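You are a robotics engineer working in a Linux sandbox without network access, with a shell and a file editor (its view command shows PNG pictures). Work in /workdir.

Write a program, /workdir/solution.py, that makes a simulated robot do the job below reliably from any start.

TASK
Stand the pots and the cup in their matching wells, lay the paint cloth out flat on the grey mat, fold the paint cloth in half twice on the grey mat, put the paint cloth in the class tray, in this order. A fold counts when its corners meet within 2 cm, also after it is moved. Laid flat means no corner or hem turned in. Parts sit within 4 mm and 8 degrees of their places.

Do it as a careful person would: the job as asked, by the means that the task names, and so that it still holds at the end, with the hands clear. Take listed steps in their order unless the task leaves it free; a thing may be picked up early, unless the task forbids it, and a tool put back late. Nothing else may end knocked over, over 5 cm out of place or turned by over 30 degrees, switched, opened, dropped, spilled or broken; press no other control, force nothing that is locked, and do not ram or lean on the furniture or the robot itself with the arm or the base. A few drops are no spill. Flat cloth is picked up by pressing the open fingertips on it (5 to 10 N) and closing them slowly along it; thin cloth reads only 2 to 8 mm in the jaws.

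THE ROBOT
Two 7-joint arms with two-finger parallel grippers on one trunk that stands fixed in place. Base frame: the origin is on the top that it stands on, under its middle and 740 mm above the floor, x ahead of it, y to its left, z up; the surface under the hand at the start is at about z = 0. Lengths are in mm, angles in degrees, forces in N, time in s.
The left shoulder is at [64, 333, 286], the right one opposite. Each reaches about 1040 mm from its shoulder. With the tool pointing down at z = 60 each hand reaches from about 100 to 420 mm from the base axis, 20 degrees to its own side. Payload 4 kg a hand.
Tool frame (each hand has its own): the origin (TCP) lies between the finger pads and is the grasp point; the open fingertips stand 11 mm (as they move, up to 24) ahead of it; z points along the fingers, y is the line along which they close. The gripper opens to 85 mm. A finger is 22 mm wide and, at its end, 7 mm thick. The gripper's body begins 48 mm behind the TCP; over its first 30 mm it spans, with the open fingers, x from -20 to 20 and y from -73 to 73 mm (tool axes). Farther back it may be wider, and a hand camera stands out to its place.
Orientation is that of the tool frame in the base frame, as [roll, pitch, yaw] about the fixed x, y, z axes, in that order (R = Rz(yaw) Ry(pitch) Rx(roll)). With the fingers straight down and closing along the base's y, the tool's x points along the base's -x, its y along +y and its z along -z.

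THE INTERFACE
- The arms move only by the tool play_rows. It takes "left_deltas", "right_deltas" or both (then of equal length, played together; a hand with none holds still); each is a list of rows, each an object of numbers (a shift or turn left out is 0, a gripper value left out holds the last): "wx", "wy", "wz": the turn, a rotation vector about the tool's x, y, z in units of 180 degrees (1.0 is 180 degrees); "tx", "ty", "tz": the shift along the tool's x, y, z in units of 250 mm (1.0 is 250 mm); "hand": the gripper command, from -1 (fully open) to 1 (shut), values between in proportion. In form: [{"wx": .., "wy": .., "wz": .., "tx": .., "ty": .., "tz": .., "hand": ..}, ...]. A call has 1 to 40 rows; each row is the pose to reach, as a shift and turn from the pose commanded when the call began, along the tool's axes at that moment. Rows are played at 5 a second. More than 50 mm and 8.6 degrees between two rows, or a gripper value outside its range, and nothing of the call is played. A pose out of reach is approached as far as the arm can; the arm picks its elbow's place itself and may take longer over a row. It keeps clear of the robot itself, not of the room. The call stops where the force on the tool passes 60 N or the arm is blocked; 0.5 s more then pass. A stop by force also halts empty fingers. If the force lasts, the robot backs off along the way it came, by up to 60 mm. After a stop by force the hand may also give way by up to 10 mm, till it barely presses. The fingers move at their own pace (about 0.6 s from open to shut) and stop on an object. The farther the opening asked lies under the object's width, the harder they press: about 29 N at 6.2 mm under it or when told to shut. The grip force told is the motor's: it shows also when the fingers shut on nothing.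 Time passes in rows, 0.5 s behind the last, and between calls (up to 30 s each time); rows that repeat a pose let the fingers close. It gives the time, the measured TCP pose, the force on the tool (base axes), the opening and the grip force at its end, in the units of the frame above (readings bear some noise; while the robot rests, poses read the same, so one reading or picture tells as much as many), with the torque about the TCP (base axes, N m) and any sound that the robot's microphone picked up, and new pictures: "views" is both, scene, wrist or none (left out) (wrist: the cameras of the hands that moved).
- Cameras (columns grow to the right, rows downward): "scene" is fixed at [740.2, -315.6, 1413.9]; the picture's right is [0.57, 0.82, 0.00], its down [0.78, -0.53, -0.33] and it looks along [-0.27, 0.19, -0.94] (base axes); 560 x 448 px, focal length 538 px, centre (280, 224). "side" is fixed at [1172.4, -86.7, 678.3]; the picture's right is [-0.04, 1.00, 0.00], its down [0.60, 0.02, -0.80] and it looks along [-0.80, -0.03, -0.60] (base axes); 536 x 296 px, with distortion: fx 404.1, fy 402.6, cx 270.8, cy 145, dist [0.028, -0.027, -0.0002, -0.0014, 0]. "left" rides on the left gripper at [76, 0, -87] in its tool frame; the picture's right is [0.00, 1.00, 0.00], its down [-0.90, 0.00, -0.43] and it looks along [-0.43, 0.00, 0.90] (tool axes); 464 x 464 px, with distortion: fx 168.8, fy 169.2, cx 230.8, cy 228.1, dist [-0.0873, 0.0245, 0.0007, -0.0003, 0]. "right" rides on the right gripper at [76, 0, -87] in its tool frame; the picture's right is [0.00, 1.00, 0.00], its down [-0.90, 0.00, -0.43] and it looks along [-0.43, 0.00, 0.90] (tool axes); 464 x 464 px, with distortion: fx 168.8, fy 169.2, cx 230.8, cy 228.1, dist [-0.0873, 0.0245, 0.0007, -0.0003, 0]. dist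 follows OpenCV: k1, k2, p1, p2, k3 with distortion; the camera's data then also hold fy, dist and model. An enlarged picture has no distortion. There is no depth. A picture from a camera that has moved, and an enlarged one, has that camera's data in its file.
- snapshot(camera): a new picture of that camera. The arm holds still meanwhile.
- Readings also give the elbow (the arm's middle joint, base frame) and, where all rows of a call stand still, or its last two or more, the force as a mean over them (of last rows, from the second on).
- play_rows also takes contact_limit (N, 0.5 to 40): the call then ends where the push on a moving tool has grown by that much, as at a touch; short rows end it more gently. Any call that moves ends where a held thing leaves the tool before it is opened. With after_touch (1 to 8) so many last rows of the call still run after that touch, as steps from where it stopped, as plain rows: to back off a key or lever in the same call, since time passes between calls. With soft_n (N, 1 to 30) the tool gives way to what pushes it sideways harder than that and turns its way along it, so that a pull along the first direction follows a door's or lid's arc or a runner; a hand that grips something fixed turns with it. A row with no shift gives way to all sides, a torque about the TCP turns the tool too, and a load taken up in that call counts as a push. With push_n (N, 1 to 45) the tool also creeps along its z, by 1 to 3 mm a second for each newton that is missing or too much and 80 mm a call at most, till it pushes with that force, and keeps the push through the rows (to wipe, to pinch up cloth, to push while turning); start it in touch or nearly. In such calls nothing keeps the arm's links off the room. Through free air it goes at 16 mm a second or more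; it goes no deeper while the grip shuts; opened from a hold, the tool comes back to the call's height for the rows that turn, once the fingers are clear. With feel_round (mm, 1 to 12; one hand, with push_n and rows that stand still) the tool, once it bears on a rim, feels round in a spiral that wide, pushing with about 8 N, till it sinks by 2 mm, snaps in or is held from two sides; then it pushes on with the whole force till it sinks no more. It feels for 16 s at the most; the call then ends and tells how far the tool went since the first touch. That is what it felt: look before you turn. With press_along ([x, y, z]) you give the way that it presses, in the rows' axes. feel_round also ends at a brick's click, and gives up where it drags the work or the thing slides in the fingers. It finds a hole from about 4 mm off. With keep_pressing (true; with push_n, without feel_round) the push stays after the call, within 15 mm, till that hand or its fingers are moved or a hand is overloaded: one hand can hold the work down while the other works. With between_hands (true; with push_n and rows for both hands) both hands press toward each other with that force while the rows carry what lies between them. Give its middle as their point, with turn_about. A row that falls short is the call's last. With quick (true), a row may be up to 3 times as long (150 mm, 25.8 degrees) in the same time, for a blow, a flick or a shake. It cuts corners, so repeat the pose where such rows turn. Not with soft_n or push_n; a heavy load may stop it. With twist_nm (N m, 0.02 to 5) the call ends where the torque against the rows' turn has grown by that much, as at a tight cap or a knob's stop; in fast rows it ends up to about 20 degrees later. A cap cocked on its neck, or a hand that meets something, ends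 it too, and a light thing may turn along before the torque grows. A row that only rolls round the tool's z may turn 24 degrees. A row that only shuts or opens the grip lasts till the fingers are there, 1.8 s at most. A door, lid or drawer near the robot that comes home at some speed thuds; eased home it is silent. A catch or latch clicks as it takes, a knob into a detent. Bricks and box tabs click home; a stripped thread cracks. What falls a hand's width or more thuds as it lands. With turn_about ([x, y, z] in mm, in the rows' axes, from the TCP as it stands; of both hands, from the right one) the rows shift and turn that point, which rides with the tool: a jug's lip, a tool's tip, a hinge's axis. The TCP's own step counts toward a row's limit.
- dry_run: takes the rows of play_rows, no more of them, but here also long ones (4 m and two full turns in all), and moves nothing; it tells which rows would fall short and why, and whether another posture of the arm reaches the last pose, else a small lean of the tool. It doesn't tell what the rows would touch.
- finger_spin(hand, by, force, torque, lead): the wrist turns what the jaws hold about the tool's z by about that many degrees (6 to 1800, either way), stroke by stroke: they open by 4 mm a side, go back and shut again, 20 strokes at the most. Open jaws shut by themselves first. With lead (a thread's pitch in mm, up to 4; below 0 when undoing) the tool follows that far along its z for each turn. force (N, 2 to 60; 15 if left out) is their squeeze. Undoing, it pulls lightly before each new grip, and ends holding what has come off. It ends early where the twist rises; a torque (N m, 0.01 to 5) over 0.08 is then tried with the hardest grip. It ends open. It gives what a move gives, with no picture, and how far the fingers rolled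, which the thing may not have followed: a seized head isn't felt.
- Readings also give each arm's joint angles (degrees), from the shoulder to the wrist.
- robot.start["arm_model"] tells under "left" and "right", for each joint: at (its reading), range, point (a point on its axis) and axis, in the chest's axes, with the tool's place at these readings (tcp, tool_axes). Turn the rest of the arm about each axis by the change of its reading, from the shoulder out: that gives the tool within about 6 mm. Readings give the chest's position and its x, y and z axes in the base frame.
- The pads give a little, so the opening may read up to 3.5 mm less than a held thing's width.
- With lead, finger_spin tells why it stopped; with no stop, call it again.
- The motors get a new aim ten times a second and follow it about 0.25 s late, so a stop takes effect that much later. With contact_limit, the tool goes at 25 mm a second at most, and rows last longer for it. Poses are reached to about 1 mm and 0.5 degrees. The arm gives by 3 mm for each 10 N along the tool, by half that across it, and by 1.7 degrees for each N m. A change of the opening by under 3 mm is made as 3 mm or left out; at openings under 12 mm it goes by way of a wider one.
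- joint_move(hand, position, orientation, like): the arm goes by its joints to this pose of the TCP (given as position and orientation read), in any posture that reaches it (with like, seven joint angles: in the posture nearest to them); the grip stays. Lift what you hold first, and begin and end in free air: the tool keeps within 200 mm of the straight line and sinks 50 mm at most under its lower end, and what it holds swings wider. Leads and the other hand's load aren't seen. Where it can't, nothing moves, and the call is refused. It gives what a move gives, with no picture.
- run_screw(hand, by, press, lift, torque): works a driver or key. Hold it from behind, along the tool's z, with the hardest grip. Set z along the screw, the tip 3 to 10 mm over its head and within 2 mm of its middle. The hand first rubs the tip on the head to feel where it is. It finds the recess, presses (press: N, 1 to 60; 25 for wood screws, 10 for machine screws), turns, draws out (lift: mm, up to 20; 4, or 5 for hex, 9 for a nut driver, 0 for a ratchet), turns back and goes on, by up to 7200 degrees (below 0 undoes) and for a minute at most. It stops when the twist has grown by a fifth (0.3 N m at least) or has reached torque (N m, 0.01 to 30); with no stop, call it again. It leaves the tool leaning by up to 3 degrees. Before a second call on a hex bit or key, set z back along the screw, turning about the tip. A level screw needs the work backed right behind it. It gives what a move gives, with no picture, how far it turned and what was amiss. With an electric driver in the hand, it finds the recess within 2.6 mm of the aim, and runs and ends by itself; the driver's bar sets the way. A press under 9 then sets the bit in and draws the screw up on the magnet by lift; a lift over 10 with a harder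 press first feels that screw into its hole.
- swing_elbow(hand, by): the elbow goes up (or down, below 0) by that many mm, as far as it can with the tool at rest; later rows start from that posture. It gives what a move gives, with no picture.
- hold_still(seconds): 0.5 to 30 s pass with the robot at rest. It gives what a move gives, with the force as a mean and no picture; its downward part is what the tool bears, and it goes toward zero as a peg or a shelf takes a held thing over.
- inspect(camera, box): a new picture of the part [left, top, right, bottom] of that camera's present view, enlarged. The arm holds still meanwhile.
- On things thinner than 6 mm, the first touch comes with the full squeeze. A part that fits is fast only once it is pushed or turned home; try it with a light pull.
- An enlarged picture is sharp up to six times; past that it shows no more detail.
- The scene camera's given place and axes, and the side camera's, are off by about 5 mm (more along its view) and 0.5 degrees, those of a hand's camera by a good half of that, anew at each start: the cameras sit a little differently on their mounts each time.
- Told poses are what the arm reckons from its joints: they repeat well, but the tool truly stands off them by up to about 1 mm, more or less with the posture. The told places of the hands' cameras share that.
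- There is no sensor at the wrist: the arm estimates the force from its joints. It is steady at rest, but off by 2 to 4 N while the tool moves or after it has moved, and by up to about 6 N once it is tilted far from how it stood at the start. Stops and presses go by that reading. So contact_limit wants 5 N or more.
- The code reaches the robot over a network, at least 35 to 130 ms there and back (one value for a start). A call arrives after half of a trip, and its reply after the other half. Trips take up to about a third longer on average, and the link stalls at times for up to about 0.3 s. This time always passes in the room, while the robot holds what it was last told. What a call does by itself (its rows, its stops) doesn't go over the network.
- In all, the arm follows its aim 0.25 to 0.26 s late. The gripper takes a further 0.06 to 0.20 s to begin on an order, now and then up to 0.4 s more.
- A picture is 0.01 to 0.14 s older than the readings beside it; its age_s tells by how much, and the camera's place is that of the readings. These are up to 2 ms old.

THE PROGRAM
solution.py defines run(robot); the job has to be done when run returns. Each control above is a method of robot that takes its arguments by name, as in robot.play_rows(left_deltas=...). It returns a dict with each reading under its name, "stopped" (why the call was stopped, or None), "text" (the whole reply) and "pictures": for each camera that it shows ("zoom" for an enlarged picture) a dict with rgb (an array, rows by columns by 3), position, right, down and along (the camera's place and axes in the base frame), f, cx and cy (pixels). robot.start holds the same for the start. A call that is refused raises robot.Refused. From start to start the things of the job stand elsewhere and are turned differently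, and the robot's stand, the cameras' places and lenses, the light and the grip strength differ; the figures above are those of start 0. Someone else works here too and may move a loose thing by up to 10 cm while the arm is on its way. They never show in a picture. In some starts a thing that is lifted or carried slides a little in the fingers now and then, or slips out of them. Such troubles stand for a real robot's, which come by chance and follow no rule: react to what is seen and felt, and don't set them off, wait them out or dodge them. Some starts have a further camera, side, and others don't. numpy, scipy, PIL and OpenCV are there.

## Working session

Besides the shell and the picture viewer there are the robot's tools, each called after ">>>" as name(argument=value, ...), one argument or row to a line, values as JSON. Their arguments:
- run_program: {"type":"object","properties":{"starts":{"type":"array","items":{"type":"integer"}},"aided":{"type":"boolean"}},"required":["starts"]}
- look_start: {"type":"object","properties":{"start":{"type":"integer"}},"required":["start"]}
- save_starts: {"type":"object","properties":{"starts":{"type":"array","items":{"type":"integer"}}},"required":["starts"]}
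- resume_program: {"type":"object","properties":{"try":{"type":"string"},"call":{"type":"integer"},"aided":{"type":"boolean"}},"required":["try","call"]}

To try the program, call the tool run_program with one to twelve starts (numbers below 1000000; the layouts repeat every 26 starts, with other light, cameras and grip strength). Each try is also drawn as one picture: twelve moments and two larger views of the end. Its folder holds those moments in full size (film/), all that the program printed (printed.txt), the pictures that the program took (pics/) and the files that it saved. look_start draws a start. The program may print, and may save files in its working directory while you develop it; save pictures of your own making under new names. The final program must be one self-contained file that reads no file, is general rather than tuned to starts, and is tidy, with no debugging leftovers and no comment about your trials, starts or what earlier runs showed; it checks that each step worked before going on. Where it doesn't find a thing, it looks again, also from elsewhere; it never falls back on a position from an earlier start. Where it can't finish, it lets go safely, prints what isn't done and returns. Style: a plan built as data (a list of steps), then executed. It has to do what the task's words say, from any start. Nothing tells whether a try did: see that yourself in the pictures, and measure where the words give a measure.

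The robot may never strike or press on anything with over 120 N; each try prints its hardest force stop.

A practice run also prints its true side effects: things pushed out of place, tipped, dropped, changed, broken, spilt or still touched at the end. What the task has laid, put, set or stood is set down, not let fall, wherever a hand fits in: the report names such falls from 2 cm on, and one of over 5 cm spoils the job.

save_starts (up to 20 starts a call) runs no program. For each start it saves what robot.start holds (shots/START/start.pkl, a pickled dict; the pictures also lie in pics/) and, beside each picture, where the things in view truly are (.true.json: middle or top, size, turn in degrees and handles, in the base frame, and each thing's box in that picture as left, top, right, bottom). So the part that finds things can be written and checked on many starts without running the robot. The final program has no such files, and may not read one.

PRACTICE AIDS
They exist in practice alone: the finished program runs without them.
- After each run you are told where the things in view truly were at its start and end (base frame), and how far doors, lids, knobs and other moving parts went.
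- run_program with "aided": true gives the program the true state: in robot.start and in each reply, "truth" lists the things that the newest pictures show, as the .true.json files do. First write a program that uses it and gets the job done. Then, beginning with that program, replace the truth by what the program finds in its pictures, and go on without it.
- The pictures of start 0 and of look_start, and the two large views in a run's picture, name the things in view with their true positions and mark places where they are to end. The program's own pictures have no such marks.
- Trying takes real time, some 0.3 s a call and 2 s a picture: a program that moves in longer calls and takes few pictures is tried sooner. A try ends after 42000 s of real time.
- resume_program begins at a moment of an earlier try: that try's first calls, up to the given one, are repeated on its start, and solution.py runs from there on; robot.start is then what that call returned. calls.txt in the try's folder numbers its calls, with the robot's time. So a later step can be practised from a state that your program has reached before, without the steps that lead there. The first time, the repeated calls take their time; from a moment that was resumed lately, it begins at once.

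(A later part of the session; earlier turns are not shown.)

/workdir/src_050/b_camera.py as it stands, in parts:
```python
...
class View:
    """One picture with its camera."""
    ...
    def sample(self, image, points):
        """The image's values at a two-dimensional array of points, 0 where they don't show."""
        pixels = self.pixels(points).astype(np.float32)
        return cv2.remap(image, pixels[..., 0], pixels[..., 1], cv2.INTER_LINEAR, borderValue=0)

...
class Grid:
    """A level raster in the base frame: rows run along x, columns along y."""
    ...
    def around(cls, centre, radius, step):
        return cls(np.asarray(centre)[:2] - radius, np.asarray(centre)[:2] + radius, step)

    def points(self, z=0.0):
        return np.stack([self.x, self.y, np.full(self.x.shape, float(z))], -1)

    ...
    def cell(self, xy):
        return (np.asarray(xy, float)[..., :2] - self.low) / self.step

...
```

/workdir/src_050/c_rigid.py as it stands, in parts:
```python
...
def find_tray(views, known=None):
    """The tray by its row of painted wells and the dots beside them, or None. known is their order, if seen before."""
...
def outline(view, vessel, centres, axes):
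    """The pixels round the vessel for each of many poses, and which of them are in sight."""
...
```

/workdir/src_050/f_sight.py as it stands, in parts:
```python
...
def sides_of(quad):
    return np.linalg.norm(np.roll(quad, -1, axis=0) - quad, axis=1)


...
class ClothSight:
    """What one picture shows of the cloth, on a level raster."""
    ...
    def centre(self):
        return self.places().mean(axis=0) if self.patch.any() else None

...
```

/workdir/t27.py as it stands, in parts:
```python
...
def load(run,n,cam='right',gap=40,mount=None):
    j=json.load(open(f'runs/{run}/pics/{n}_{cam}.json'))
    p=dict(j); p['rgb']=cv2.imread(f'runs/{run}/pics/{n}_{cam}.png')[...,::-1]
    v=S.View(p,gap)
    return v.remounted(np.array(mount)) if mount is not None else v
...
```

View /workdir/runs/050_start326/film.png

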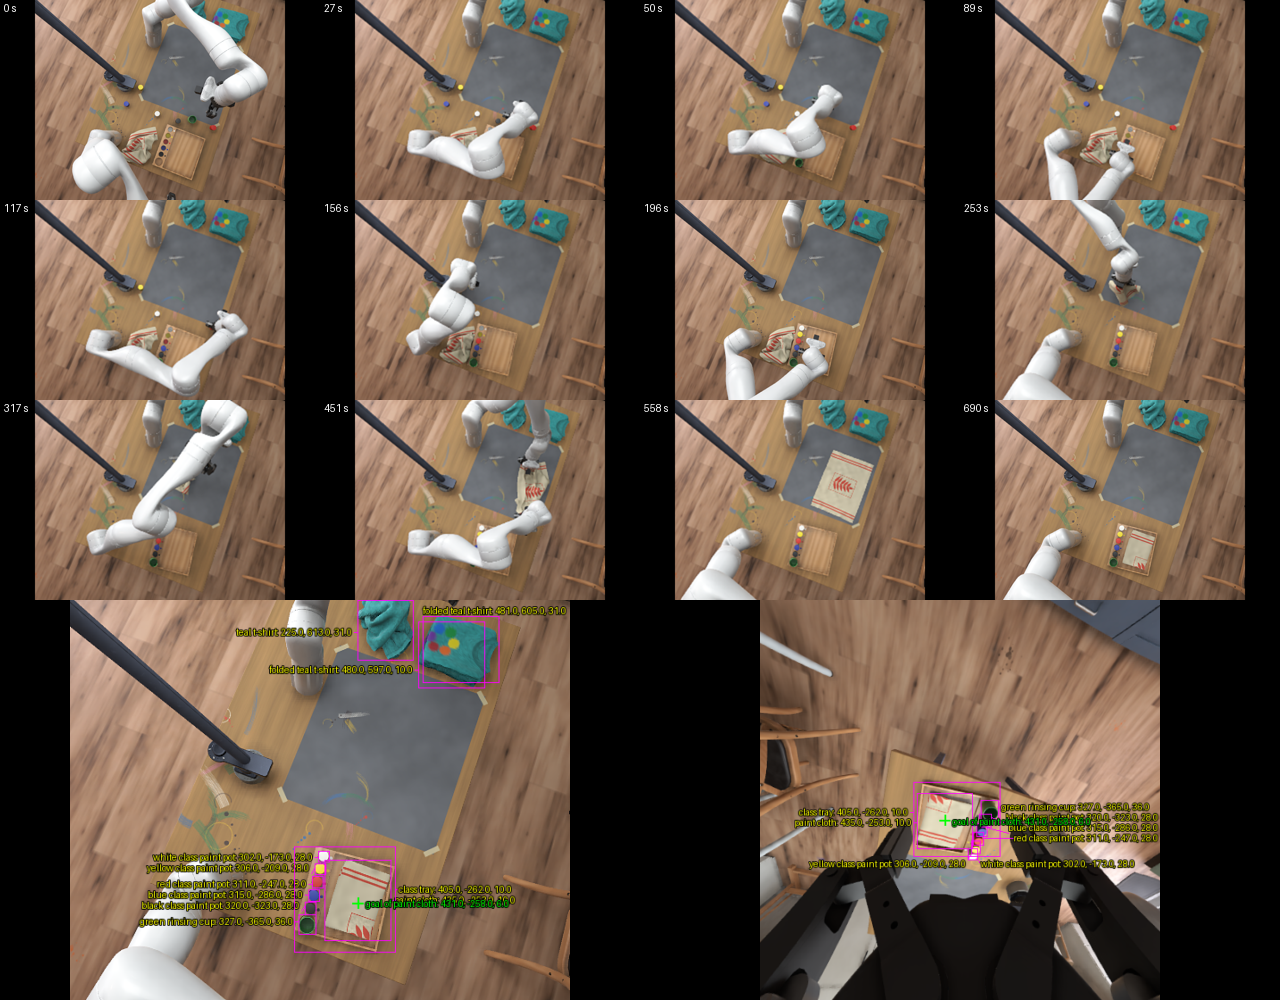

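```bash
cd /workdir; d=runs/050_start326; ls $d/pics | grep png | tr '\n' ' '; echo; sed -n 1,75p $d/calls.txt | tr '\n' ';'; echo; cat $d/pics/$(ls $d/pics | grep zoom | grep json | head -1) | head -c 700; echo; cat t44.py | head -30
```

```text
000_left.png 000_right.png 000_scene.png 000_side.png 001_left.png 001_right.png 002_left.png 002_right.png 004_right.png 005_right.png 007_right.png 008_right.png 011_right.png 016_right.png 021_right.png 024_right.png 026_right.png 029_right.png 034_right.png 036_left.png 036_right.png 038_left.png 038_right.png 039_right.png 042_right.png 044_right.png 047_right.png 054_right.png 058_right.png 060_right.png 065_right.png 069_right.png 072_right.png 077_right.png 078_right.png 089_right.png 091_right.png 096_right.png 103_right.png 105_right.png 110_right.png 111_right.png 117_right.png 118_scene.png 120_right.png 123_right.png 124_zoom.png 134_right.png 135_zoom.png 143_right.png 144_zoom.png 151_right.png 152_zoom.png 158_right.png 160_zoom.png 171_right.png 173_zoom.png 189_left.png 191_zoom.png 203_left.png 204_zoom.png 216_right.png 217_zoom.png 226_left.png 226_right.png 227_zoom.png 241_right.png 242_zoom.png 250_left.png 250_right.png 251_zoom.png 263_left.png 263_right.png 264_zoom.png 277_left.png 277_right.png 278_zoom.png 279_right.png 292_left.png 292_right.png 293_zoom.png 294_right.png 295_right.png 
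1 4.9 s play_rows;2 7.1 s play_rows;3 11.8 s play_rows;4 13.0 s play_rows;5 16.6 s play_rows;6 20.2 s play_rows;7 20.9 s dry_run;8 23.7 s play_rows;9 24.6 s play_rows;10 26.6 s play_rows;11 27.6 s play_rows;12 30.7 s play_rows;13 32.9 s play_rows;14 33.6 s play_rows;15 35.8 s play_rows;16 37.4 s play_rows;17 38.0 s dry_run;18 41.0 s play_rows;19 41.7 s dry_run;20 43.2 s play_rows;21 43.9 s dry_run;22 45.2 s play_rows;23 46.1 s play_rows;24 48.1 s play_rows;25 49.6 s play_rows;26 51.4 s play_rows;27 53.2 s play_rows;28 58.8 s play_rows;29 61.0 s play_rows;30 65.1 s play_rows;31 65.3 s dry_run;32 67.3 s play_rows;33 67.4 s dry_run;34 71.8 s play_rows;35 71.8 s dry_run;36 76.0 s play_rows;37 78.3 s dry_run;38 81.4 s play_rows;39 83.4 s play_rows;40 84.3 s play_rows;41 86.9 s play_rows;42 88.7 s play_rows;43 90.5 s play_rows;44 92.1 s play_rows;45 92.5 s dry_run;46 96.1 s play_rows;47 97.0 s play_rows;48 98.9 s play_rows;49 100.4 s play_rows;50 104.0 s play_rows;51 107.1 s play_rows;52 109.0 s play_rows;53 111.0 s play_rows;54 111.6 s dry_run;55 114.4 s play_rows;56 115.4 s play_rows;57 117.4 s play_rows;58 118.3 s play_rows;59 121.6 s play_rows;60 123.6 s play_rows;61 125.8 s play_rows;62 128.1 s play_rows;63 129.2 s play_rows;64 130.3 s play_rows;65 131.3 s play_rows;66 147.9 s play_rows;67 149.6 s play_rows;68 151.4 s play_rows;69 152.0 s dry_run;70 156.2 s play_rows;71 157.1 s play_rows;72 159.1 s play_rows;73 160.6 s play_rows;74 164.2 s play_rows;75 167.2 s play_rows;
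{"position": [384.9, -306.8, 509.7], "right": [-0.9816, -0.0719, 0.177], "down": [0.0099, 0.9061, 0.423], "along": [-0.1907, 0.4169, -0.8887], "f": 326.1, "cx": 216.8, "cy": 442.2, "age_s": 0.126}
import sys,re,glob,json,pickle,cv2,numpy as np
import solution as S
S.log=lambda *a:None
def sights(run):
    for f in sorted(glob.glob(f'runs/{run}_*/log.txt')):
        d=f[:-8]; s=d.split('start')[1]; L=open(f).read().split('\n')
        Z=[(p,json.load(open(p))) for p in sorted(glob.glob(d+'/pics/*_zoom.json'),key=lambda p:int(p.split('/')[-1].split('_')[0]))]
        Z=[(p,j) for p,j in Z if j['position'][2]<900 and j['position'][0]<1100]
        mount=np.zeros(6); k=0
        for i,l in enumerate(L):
            m=re.match(r"tray .*'\] (\[[^\]]*\])",l)
            if m:
                try: mount=np.array([float(x) for x in re.findall(r'-?[\d.]+',m[1])])
                except Exception: pass
            if l.startswith('SIGHT'):
                hand=l.split()[2]; pos=None
                for b in L[i::-1]:
                    m=re.search(hand[0]+r':(\[.*?\])',b)
                    if m and b.startswith('     .') and 'elbow' not in b: pos=np.array(eval(m[1])); break
                for kk in range(k,len(Z)):
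                    if abs(np.linalg.norm(np.array(Z[kk][1]['position'])-pos)-115.5)<5: k=kk+1; z=Z[kk]; break
                else: z=None
                m=re.search(r"\('(.*?)', ([\d.]+)",l)
                if z and m: yield f'{run}/{s}:{l.split()[1]}',z,hand,(mount if hand=='right' and len(mount)==6 else np.zeros(6)),np.array(eval(m[1])),float(m[2]),any(x.startswith('FLAT') for x in L[i+1:i+3])
def view(z,mount):
    p=dict(z[1]); p['rgb']=cv2.imread(z[0][:-4]+'png')[...,::-1]
    return S.View(p,85).remounted(mount)
if __name__=='__main__':
    for run in sys.argv[1:]:
        for name,z,hand,mount,C,op,flat in sights(run):
```

```bash
cd /workdir; mkdir -p v; cat > t57.py <<'EOF'
import glob, json, cv2, numpy as np, solution as S
MAT={312:(410,120),314:(410,220),316:(410,170),318:(410,170),320:(410,170),322:(360,220),324:(410,170),326:(360,220),328:(410,170),330:(410,170),332:(410,170),334:(360,20)}
rows={k:[] for k in ('flat','one','two','tray')}
for s,m in MAT.items():
    Z=sorted(glob.glob(f'runs/050_start{s}/pics/*_zoom.json'),key=lambda p:int(p.split('/')[-1].split('_')[0]))
    seq=[]
    for z in Z[-7:]:
        p=json.load(open(z)); p['rgb']=cv2.imread(z[:-4]+'png')[...,::-1]; v=S.View(p,85)
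        h,w=v.rgb.shape[:2]; d=np.array([(w/2-v.centre[0])/v.focal[0],(h/2-v.centre[1])/v.focal[1],1])@v.axes; c=(v.position-d*v.position[2]/d[2])[:2]
        tray=c[1]<m[1]-350
        g=S.ClothSight(v,c,330,10 if tray else 2,tray); seq.append((z,v,g,tray))
    pick={'tray':seq[-1]}
    pick['two']=[q for q in seq if not q[3] and q[2].share<0.35][-1]
    pick['one']=[q for q in seq if not q[3] and 0.45<q[2].share<0.6][-1]
    pick['flat']=[q for q in seq if not q[3] and q[2].share>0.9][-1]
    out=f'{s}'
    for k,r,step in (('flat',230,1.1),('one',225,1.08),('two',130,0.62),('tray',150,0.72)):
        z,v,g,_=pick[k]; q=g.outline(); G=S.Grid.around(g.centre,r,step); im=v.sample(v.rgb,G.points(10 if k=='tray' else 2))[::-1,::-1,::-1]
        im=cv2.resize(np.ascontiguousarray(im.astype(np.uint8)),(418,418)); cv2.putText(im,f'{s} {k}',(4,16),0,0.55,(0,255,255),2); rows[k].append(im)
        out+=f" | {k} {z.split('/')[-1][:3]} {np.sort(S.sides_of(q)).round().astype(int).tolist()}"+('' if k=='tray' else f" margin {np.min(S.MAT_SIZE/2-np.abs(q-m)):.0f}")
    print(out)
for k,ims in rows.items(): cv2.imwrite(f'v/r050_{k}.png',np.vstack([np.hstack(ims[i:i+4]) for i in (0,4,8)]))
EOF
python3 t57.py
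```

```text
312 | flat 144 [276, 280, 394, 396] margin 15 | one 158 [138, 141, 396, 403] margin 22 | two 176 [141, 143, 205, 207] margin 23 | tray 192 [139, 143, 202, 203]
314 | flat 140 [277, 279, 394, 395] margin 20 | one 152 [139, 139, 396, 402] margin 28 | two 167 [138, 146, 204, 204] margin 24 | tray 183 [138, 144, 199, 203]
316 | flat 332 [274, 278, 388, 394] margin 16 | one 343 [137, 139, 390, 399] margin 28 | two 356 [138, 139, 201, 201] margin 22 | tray 371 [136, 138, 198, 199]
318 | flat 162 [275, 278, 396, 396] margin 20 | one 173 [138, 139, 397, 400] margin 26 | two 188 [136, 149, 200, 205] margin 28 | tray 203 [135, 148, 201, 201]
320 | flat 190 [275, 279, 393, 395] margin 22 | one 202 [137, 139, 395, 399] margin 28 | two 216 [137, 144, 202, 204] margin 24 | tray 231 [137, 144, 201, 202]
322 | flat 155 [276, 277, 389, 396] margin 11 | one 167 [139, 139, 392, 398] margin 25 | two 181 [138, 140, 202, 203] margin 21 | tray 197 [136, 139, 199, 201]
324 | flat 282 [276, 276, 392, 394] margin 18 | one 293 [137, 139, 392, 401] margin 20 | two 306 [136, 143, 200, 202] margin 23 | tray 321 [137, 139, 199, 201]
326 | flat 251 [276, 279, 387, 398] margin 10 | one 264 [138, 139, 395, 399] margin 21 | two 278 [139, 143, 202, 206] margin 29 | tray 293 [134, 143, 202, 204]
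328 | flat 296 [275, 278, 388, 396] margin 18 | one 308 [135, 139, 399, 407] margin 23 | two 326 [138, 150, 205, 206] margin 19 | tray 341 [136, 149, 203, 204]
330 | flat 172 [281, 284, 399, 400] margin -1 | one 183 [141, 142, 399, 408] margin 25 | two 197 [142, 144, 206, 209] margin 16 | tray 213 [139, 143, 205, 206]
332 | flat 364 [279, 281, 394, 395] margin 11 | one 376 [139, 139, 393, 403] margin 26 | two 391 [140, 142, 203, 206] margin 20 | tray 410 [138, 145, 199, 204]
334 | flat 180 [274, 277, 386, 390] margin 23 | one 192 [137, 137, 392, 392] margin 52 | two 209 [137, 144, 199, 202] margin 31 | tray 225 [133, 141, 196, 199]
```

View /workdir/v/r050_flat.png

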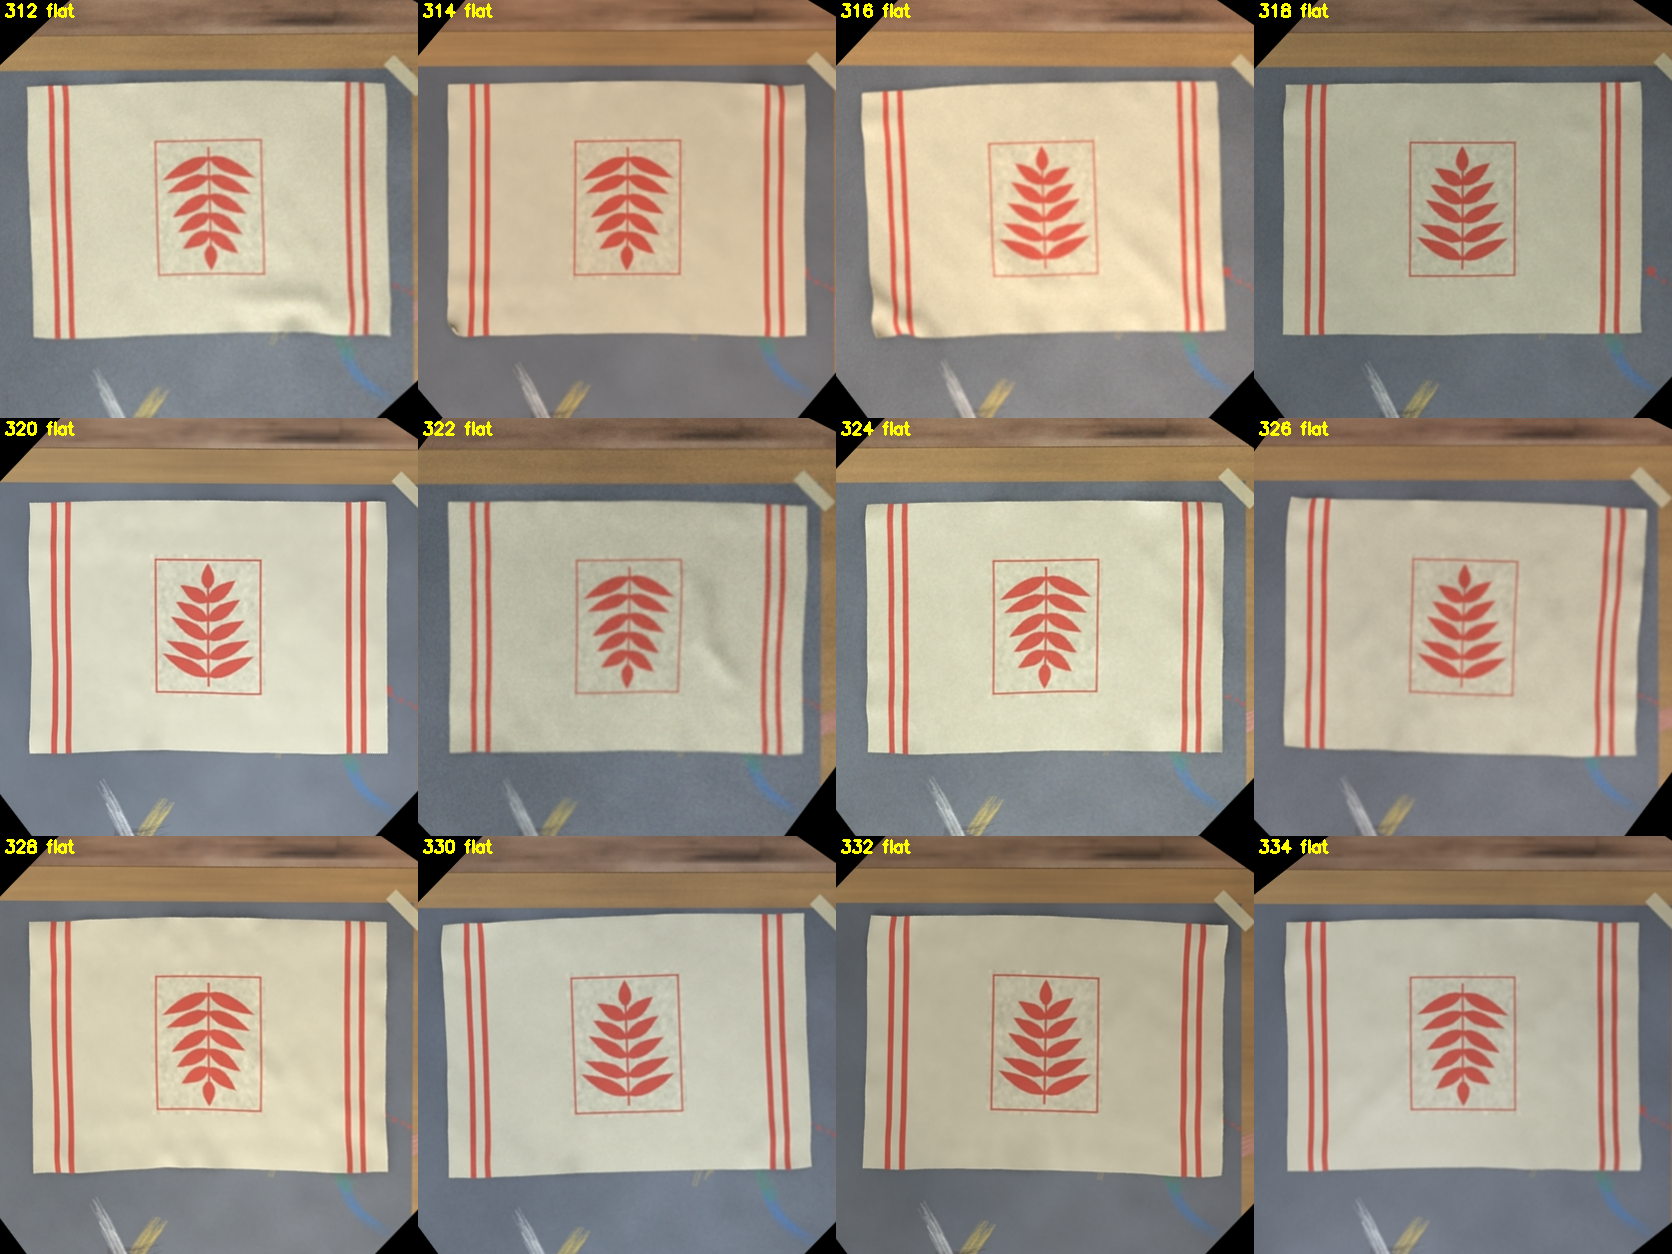

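```bash
cd /workdir; cat > t58.py <<'EOF'
import json, cv2, numpy as np, solution as S
ims=[]
for s,n in ((314,140),(316,332)):
    z=f'runs/050_start{s}/pics/{n}_zoom.json'; p=json.load(open(z)); p['rgb']=cv2.imread(z[:-4]+'png')[...,::-1]; v=S.View(p,85)
    h,w=v.rgb.shape[:2]; d=np.array([(w/2-v.centre[0])/v.focal[0],(h/2-v.centre[1])/v.focal[1],1])@v.axes; c=(v.position-d*v.position[2]/d[2])[:2]
    g=S.ClothSight(v,c,330,1); q=g.outline(); k=q[np.argmax(q@(-1,1))]
    print(s,v.position.round(),k.round(),[(c.xy.round().tolist(),round(c.score,2),round(c.tip,2)) for c in g.corners])
    G=S.Grid.around(k+(20,-20),45,0.15); im=np.ascontiguousarray(v.sample(v.rgb,G.points(1))[::-1,::-1,::-1].astype(np.uint8))
    n=im.shape[0]; px=lambda p:tuple(int(n-1-x) for x in G.cell(p)[::-1])
    for a,b in zip(q,np.roll(q,-1,0)): cv2.line(im,px(a),px(b),(0,255,0),1)
    cv2.line(im,(20,20),(20+67,20),(0,255,255),3); cv2.putText(im,f'10 mm   {s}',(95,26),0,0.6,(0,255,255),2); ims.append(im)
cv2.imwrite('v/r050_corner.png',np.hstack(ims))
EOF
python3 t58.py
```

```text
314 [494. 182. 509.] [361. 377.] [([358.0, -17.0], 1.0, 1.0), ([637.0, -17.0], 0.99, 1.0), ([638.0, 377.0], 0.99, 1.0), ([359.0, 377.0], 1.0, 0.85)]
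316 [497. 129. 509.] [360. 327.] [([630.0, 342.0], 0.99, 1.0), ([642.0, -53.0], 0.99, 1.0), ([359.0, 327.0], 0.99, 1.0), ([367.0, -62.0], 0.97, 1.0)]
```

View /workdir/v/r050_corner.png

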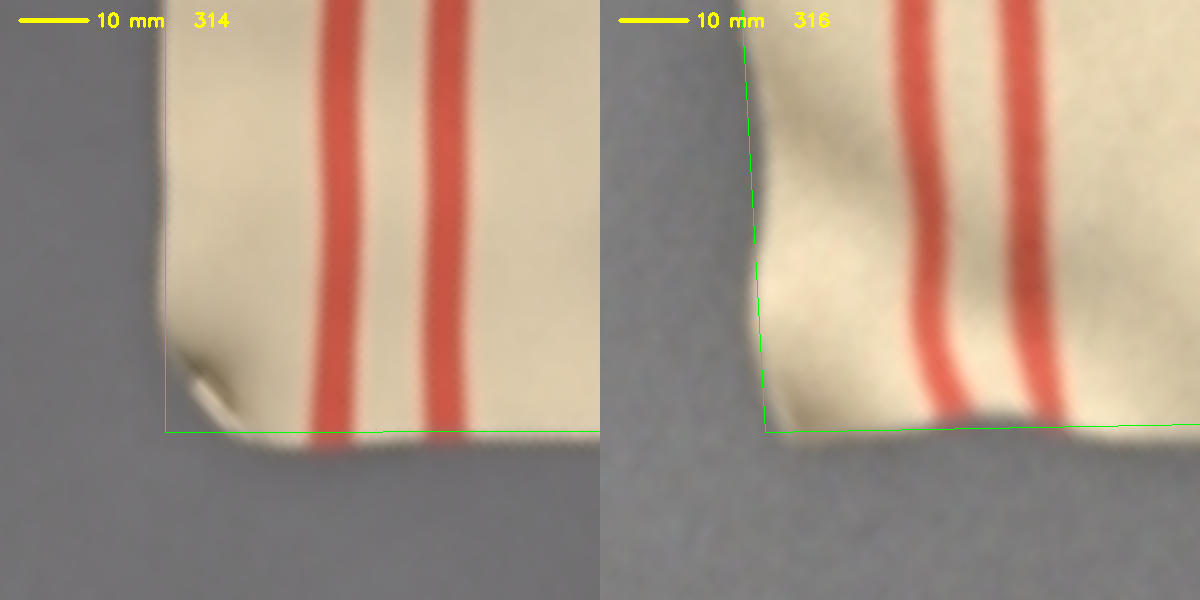

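View /workdir/v/r050_one.png

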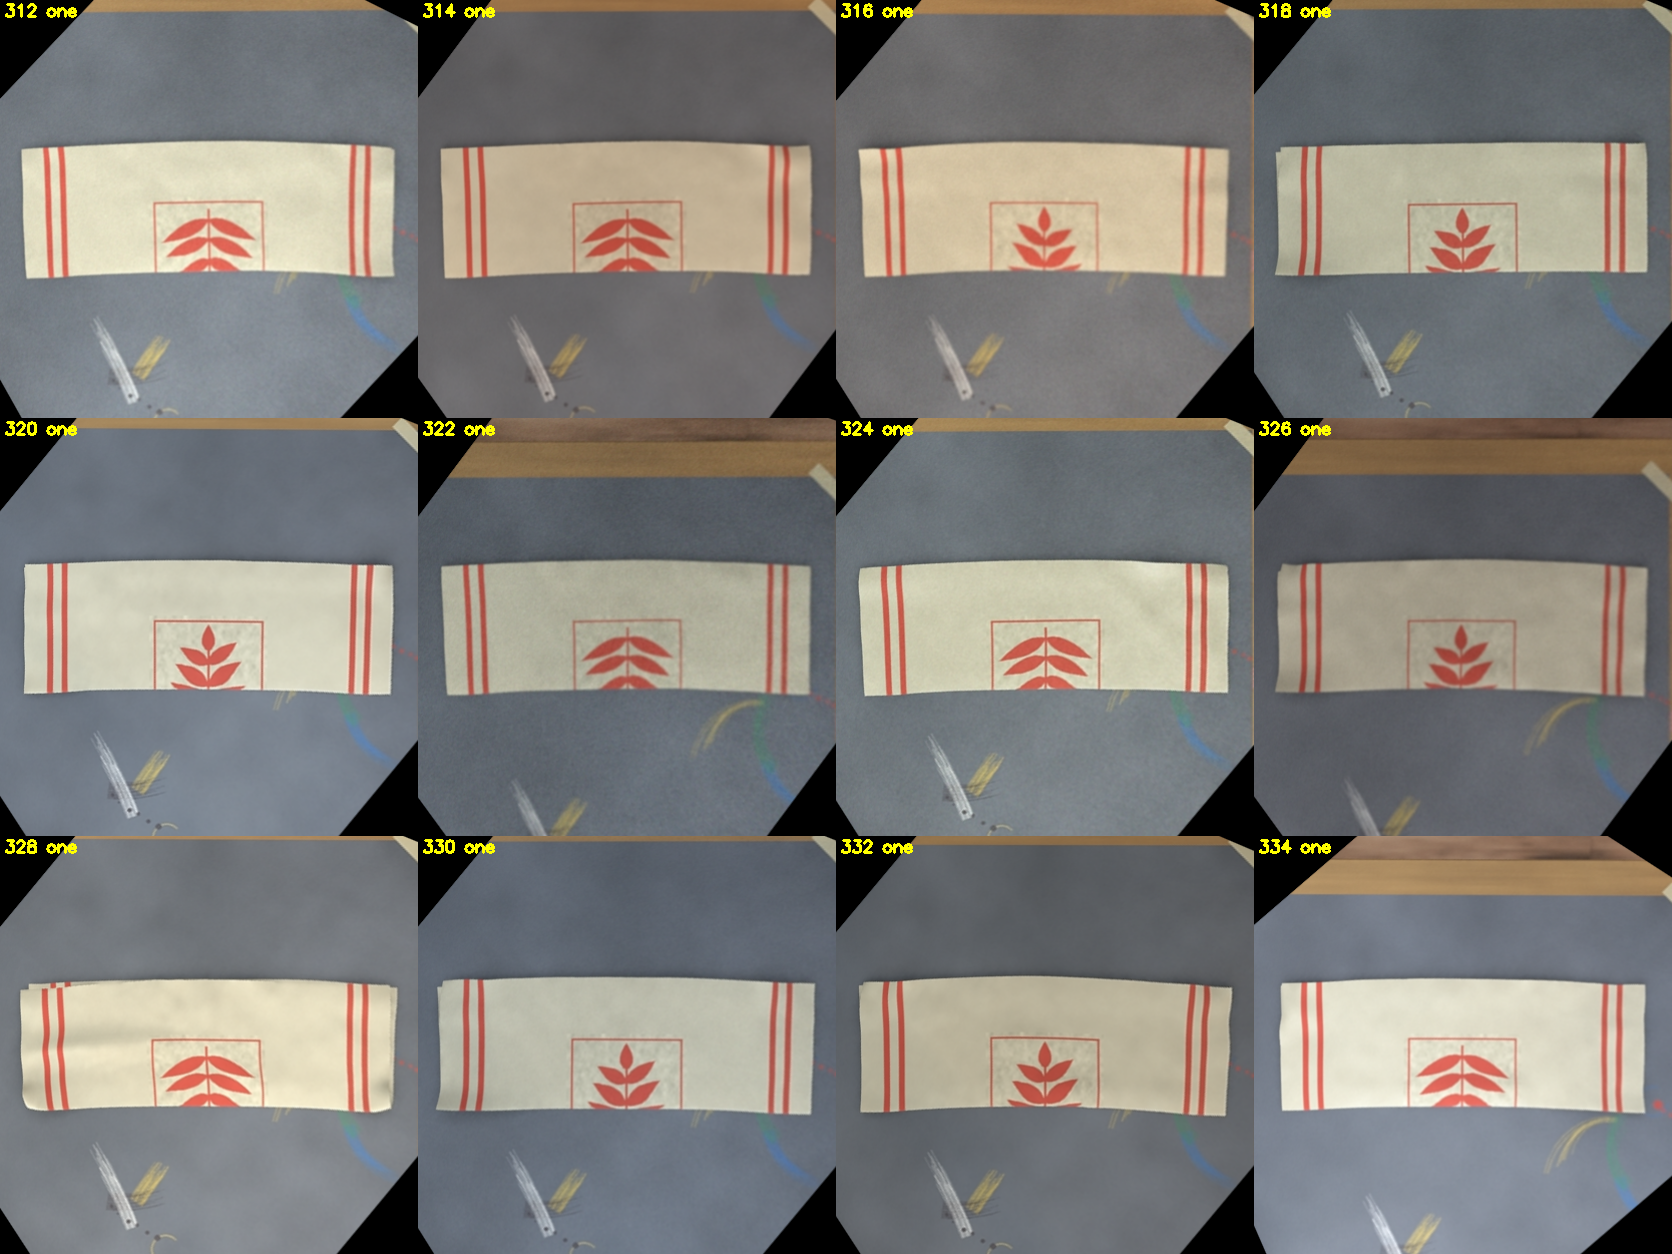

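View /workdir/v/r050_tray.png

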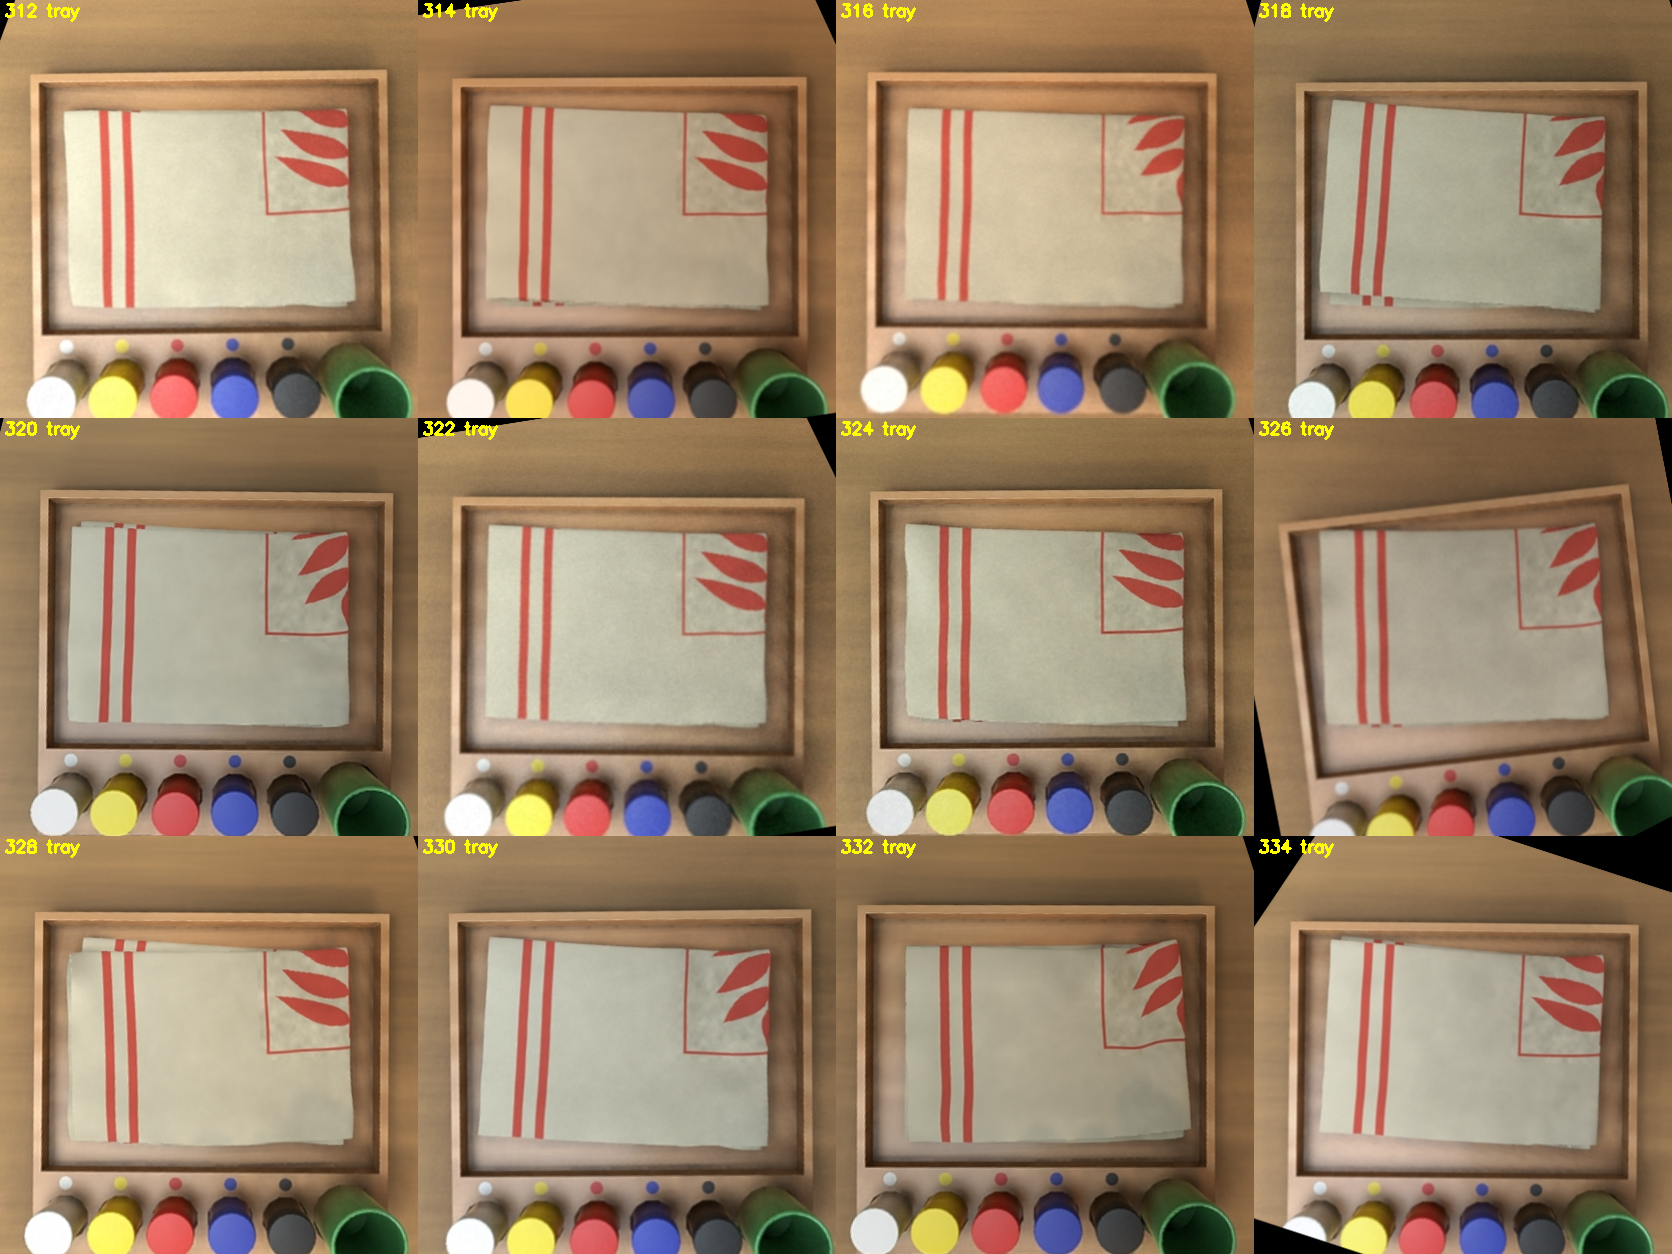

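```bash
cd /workdir; cat > t59.py <<'EOF'
import json, glob, cv2, numpy as np, solution as S
ims=[]
for n in (8,16,21,24,26,29,34,36,38,39,42,44,47,54,58,60,65,69,72,77,78,89,91,96):
    z=f'runs/050_start326/pics/{n:03d}_right.json'; p=json.load(open(z)); bgr=cv2.imread(z[:-4]+'png'); p['rgb']=bgr[...,::-1]; v=S.View(p,50)
    t=S.find_tray([v],['black','blue','red','yellow','white'])
    print(n,np.round(p['position']),None if t is None else (t.centre.round(),t.yaw))
    im=cv2.resize(bgr,(280,280)); cv2.putText(im,str(n),(4,18),0,0.6,(0,255,255),2); ims.append(im)
cv2.imwrite('v/r050_326.png',np.vstack([np.hstack(ims[i:i+6]) for i in range(0,24,6)]))
EOF
python3 t59.py
```

```text
8 [ 375. -238.  199.] (array([ 446., -265.]), 0.0)
16 [ 353. -277.  176.] (array([ 446., -265.]), 0.0)
21 [ 432. -295.  199.] (array([ 446., -265.]), 0.0)
24 [372. -22. 181.] (array([ 446., -265.]), 0.0)
26 [370.  36. 180.] None
29 [364.  68. 181.] None
34 [375. -95. 160.] (array([ 445., -269.]), -2.5)
36 [ 401. -329.  400.] (array([ 443., -259.]), 0.0)
38 [ 289. -130.  399.] (array([ 440., -259.]), 0.0)
39 [ 432. -275.  200.] (array([ 443., -259.]), 0.0)
42 [ 387. -173.  197.] (array([ 443., -259.]), 0.0)
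44 [432. -51. 197.] None
47 [303. -72. 197.] (array([ 450., -261.]), 2.5)
54 [ 352. -236.  160.] (array([ 446., -265.]), 0.0)
58 [ 432. -274.  200.] (array([ 446., -265.]), 0.0)
60 [111. -27. 155.] (array([ 307., -461.]), 25.0)
65 [ 353. -174.  160.] (array([ 446., -265.]), 0.0)
69 [ 431. -255.  200.] (array([ 446., -265.]), 0.0)
72 [579.  15. 180.] None
77 [ 352. -160.  160.] (array([ 412., -269.]), 5.0)
78 [ 431. -236.  200.] (array([ 409., -268.]), 7.5)
89 [ 394. -241.  200.] (array([ 406., -262.]), 7.5)
91 [186.  28. 170.] None
96 [ 295. -121.  174.] (array([ 394., -275.]), -2.5)
```

View /workdir/v/r050_326.png

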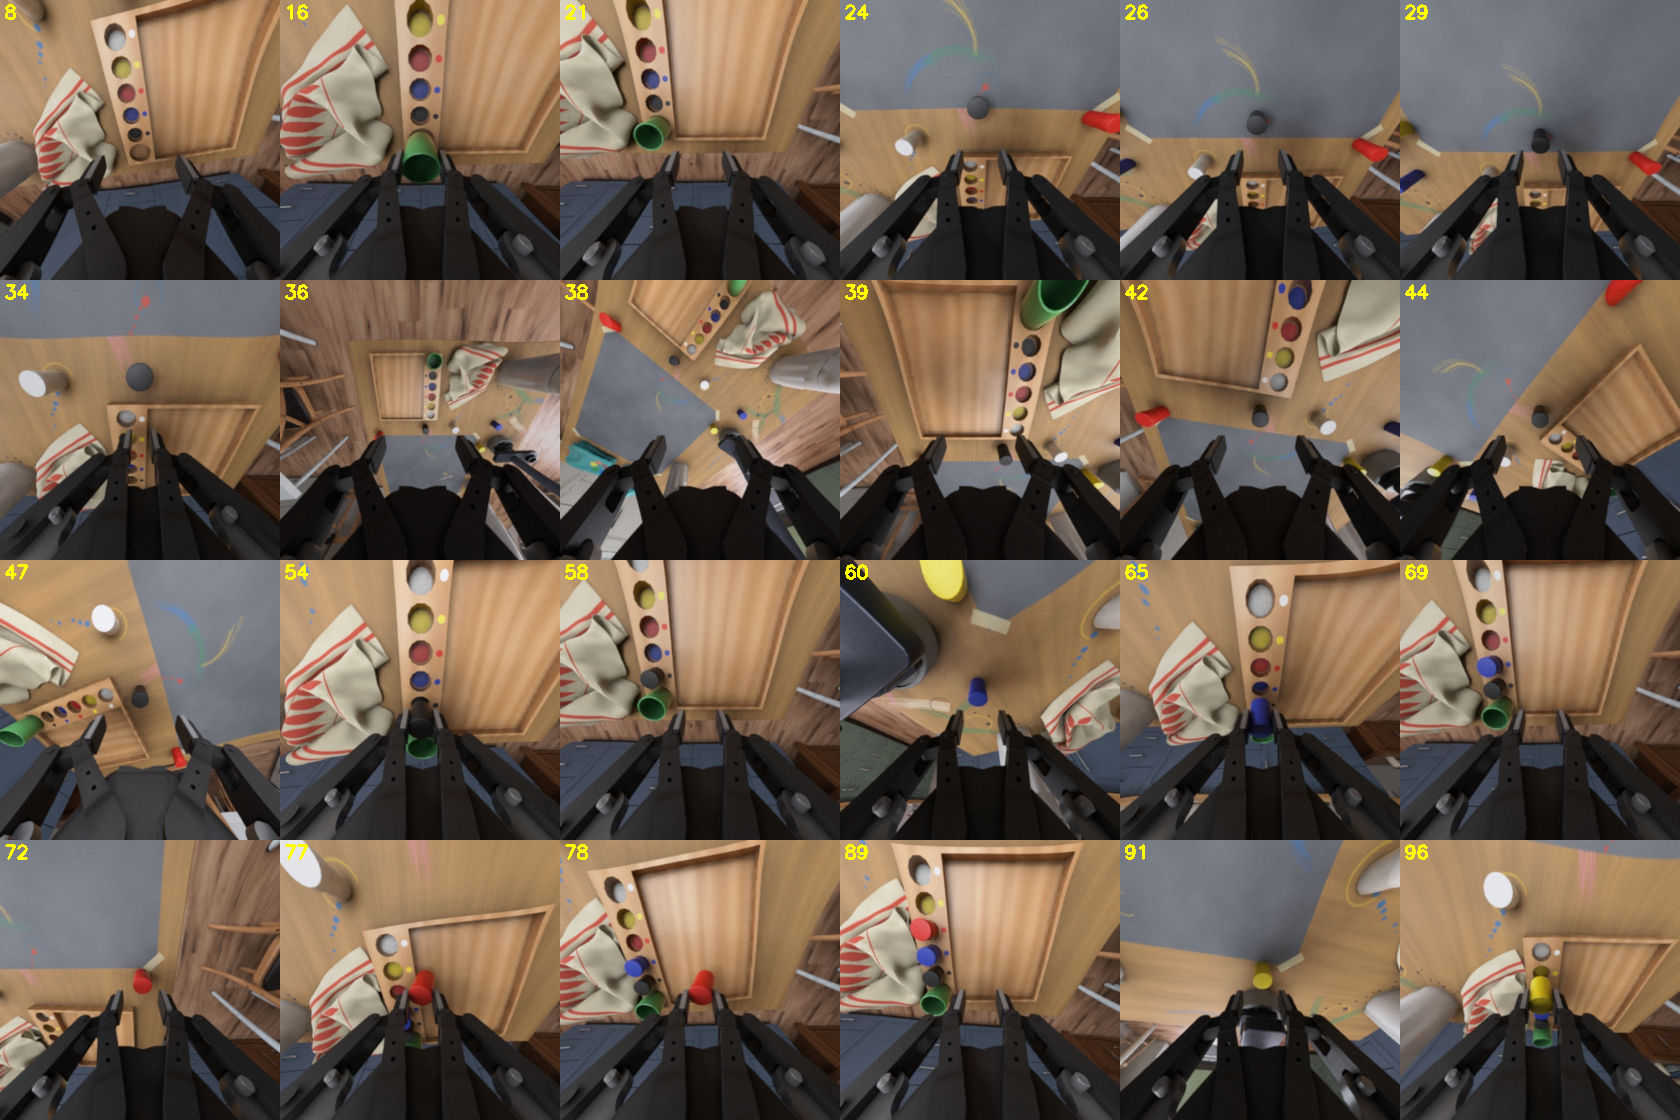

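```bash
cd /workdir; for d in runs/050_*; do echo $d $(stat -c %y $d/solution.py | cut -c12-19) $(stat -c %y $d/calls.txt | cut -c12-19) $(stat -c %y $d/film.png | cut -c12-19) $(tail -1 $d/calls.txt) "| pics:" $(ls -tr --time-style=+%T -l $d/pics | awk 'NR==2{a=$6} END{print a, $6}'); done
echo; cat runs/*/log.txt | grep "insert height" | awk '{print int($3)}' | sort -n | uniq -c | tr '\n' ';'; echo
grep -H "tray check" runs/*/log.txt | python3 -c "
import sys,re,numpy as np
n=0
for l in sys.stdin:
    v=np.array([float(x) for x in re.findall(r'-?\d+\.\d+',l.split('tray check')[1])]); n+=1
    if np.abs(v).max()>6: print(l.strip()[5:])
print(n)"
```

```text
runs/050_start312 03:36:38 00:00:00 00:00:00 160 435.2 s play_rows | pics: 00:00:00 00:00:00
runs/050_start314 03:35:56 00:00:00 00:00:00 149 392.7 s play_rows | pics: 00:00:00 00:00:00
runs/050_start316 03:36:39 00:00:00 00:00:00 340 925.9 s play_rows | pics: 00:00:00 00:00:00
runs/050_start318 03:36:36 00:00:00 00:00:00 169 445.2 s play_rows | pics: 00:00:00 00:00:00
runs/050_start320 03:36:37 00:00:00 00:00:00 195 466.9 s play_rows | pics: 00:00:00 00:00:00
runs/050_start322 03:36:35 00:00:00 00:00:00 163 413.8 s play_rows | pics: 00:00:00 00:00:00
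runs/050_start324 03:35:52 00:00:00 00:00:00 277 721.4 s play_rows | pics: 00:00:00 00:00:00
runs/050_start326 03:35:57 00:00:00 00:00:00 250 690.1 s play_rows | pics: 00:00:00 00:00:00
runs/050_start328 03:35:56 00:00:00 00:00:00 313 872.8 s play_rows | pics: 00:00:00 00:00:00
runs/050_start330 03:36:42 00:00:00 00:00:00 176 450.9 s play_rows | pics: 00:00:00 00:00:00
runs/050_start332 03:35:56 00:00:00 00:00:00 359 966.0 s play_rows | pics: 00:00:00 00:00:00
runs/050_start334 03:35:57 00:00:00 00:00:00 188 509.3 s play_rows | pics: 00:00:00 00:00:00

     63 0;    184 1;    245 2;     13 3;      5 4;      3 5;      2 6;      2 7;      4 8;      3 9;      4 10;      6 11;      1 12;     21 13;     12 14;     10 15;     19 16;      2 20;      1 22;      1 23;      1 28;      1 39;      1 44;      3 51;      5 55;     10 56;      8 57;
008_start4/log.txt:  tray check 5 [[6.8, -6.5], [4.2, -6.5]]
008_start4/log.txt:  tray check 3 [[-11.2, 1.8], [-0.4, 0.5]]
674
```

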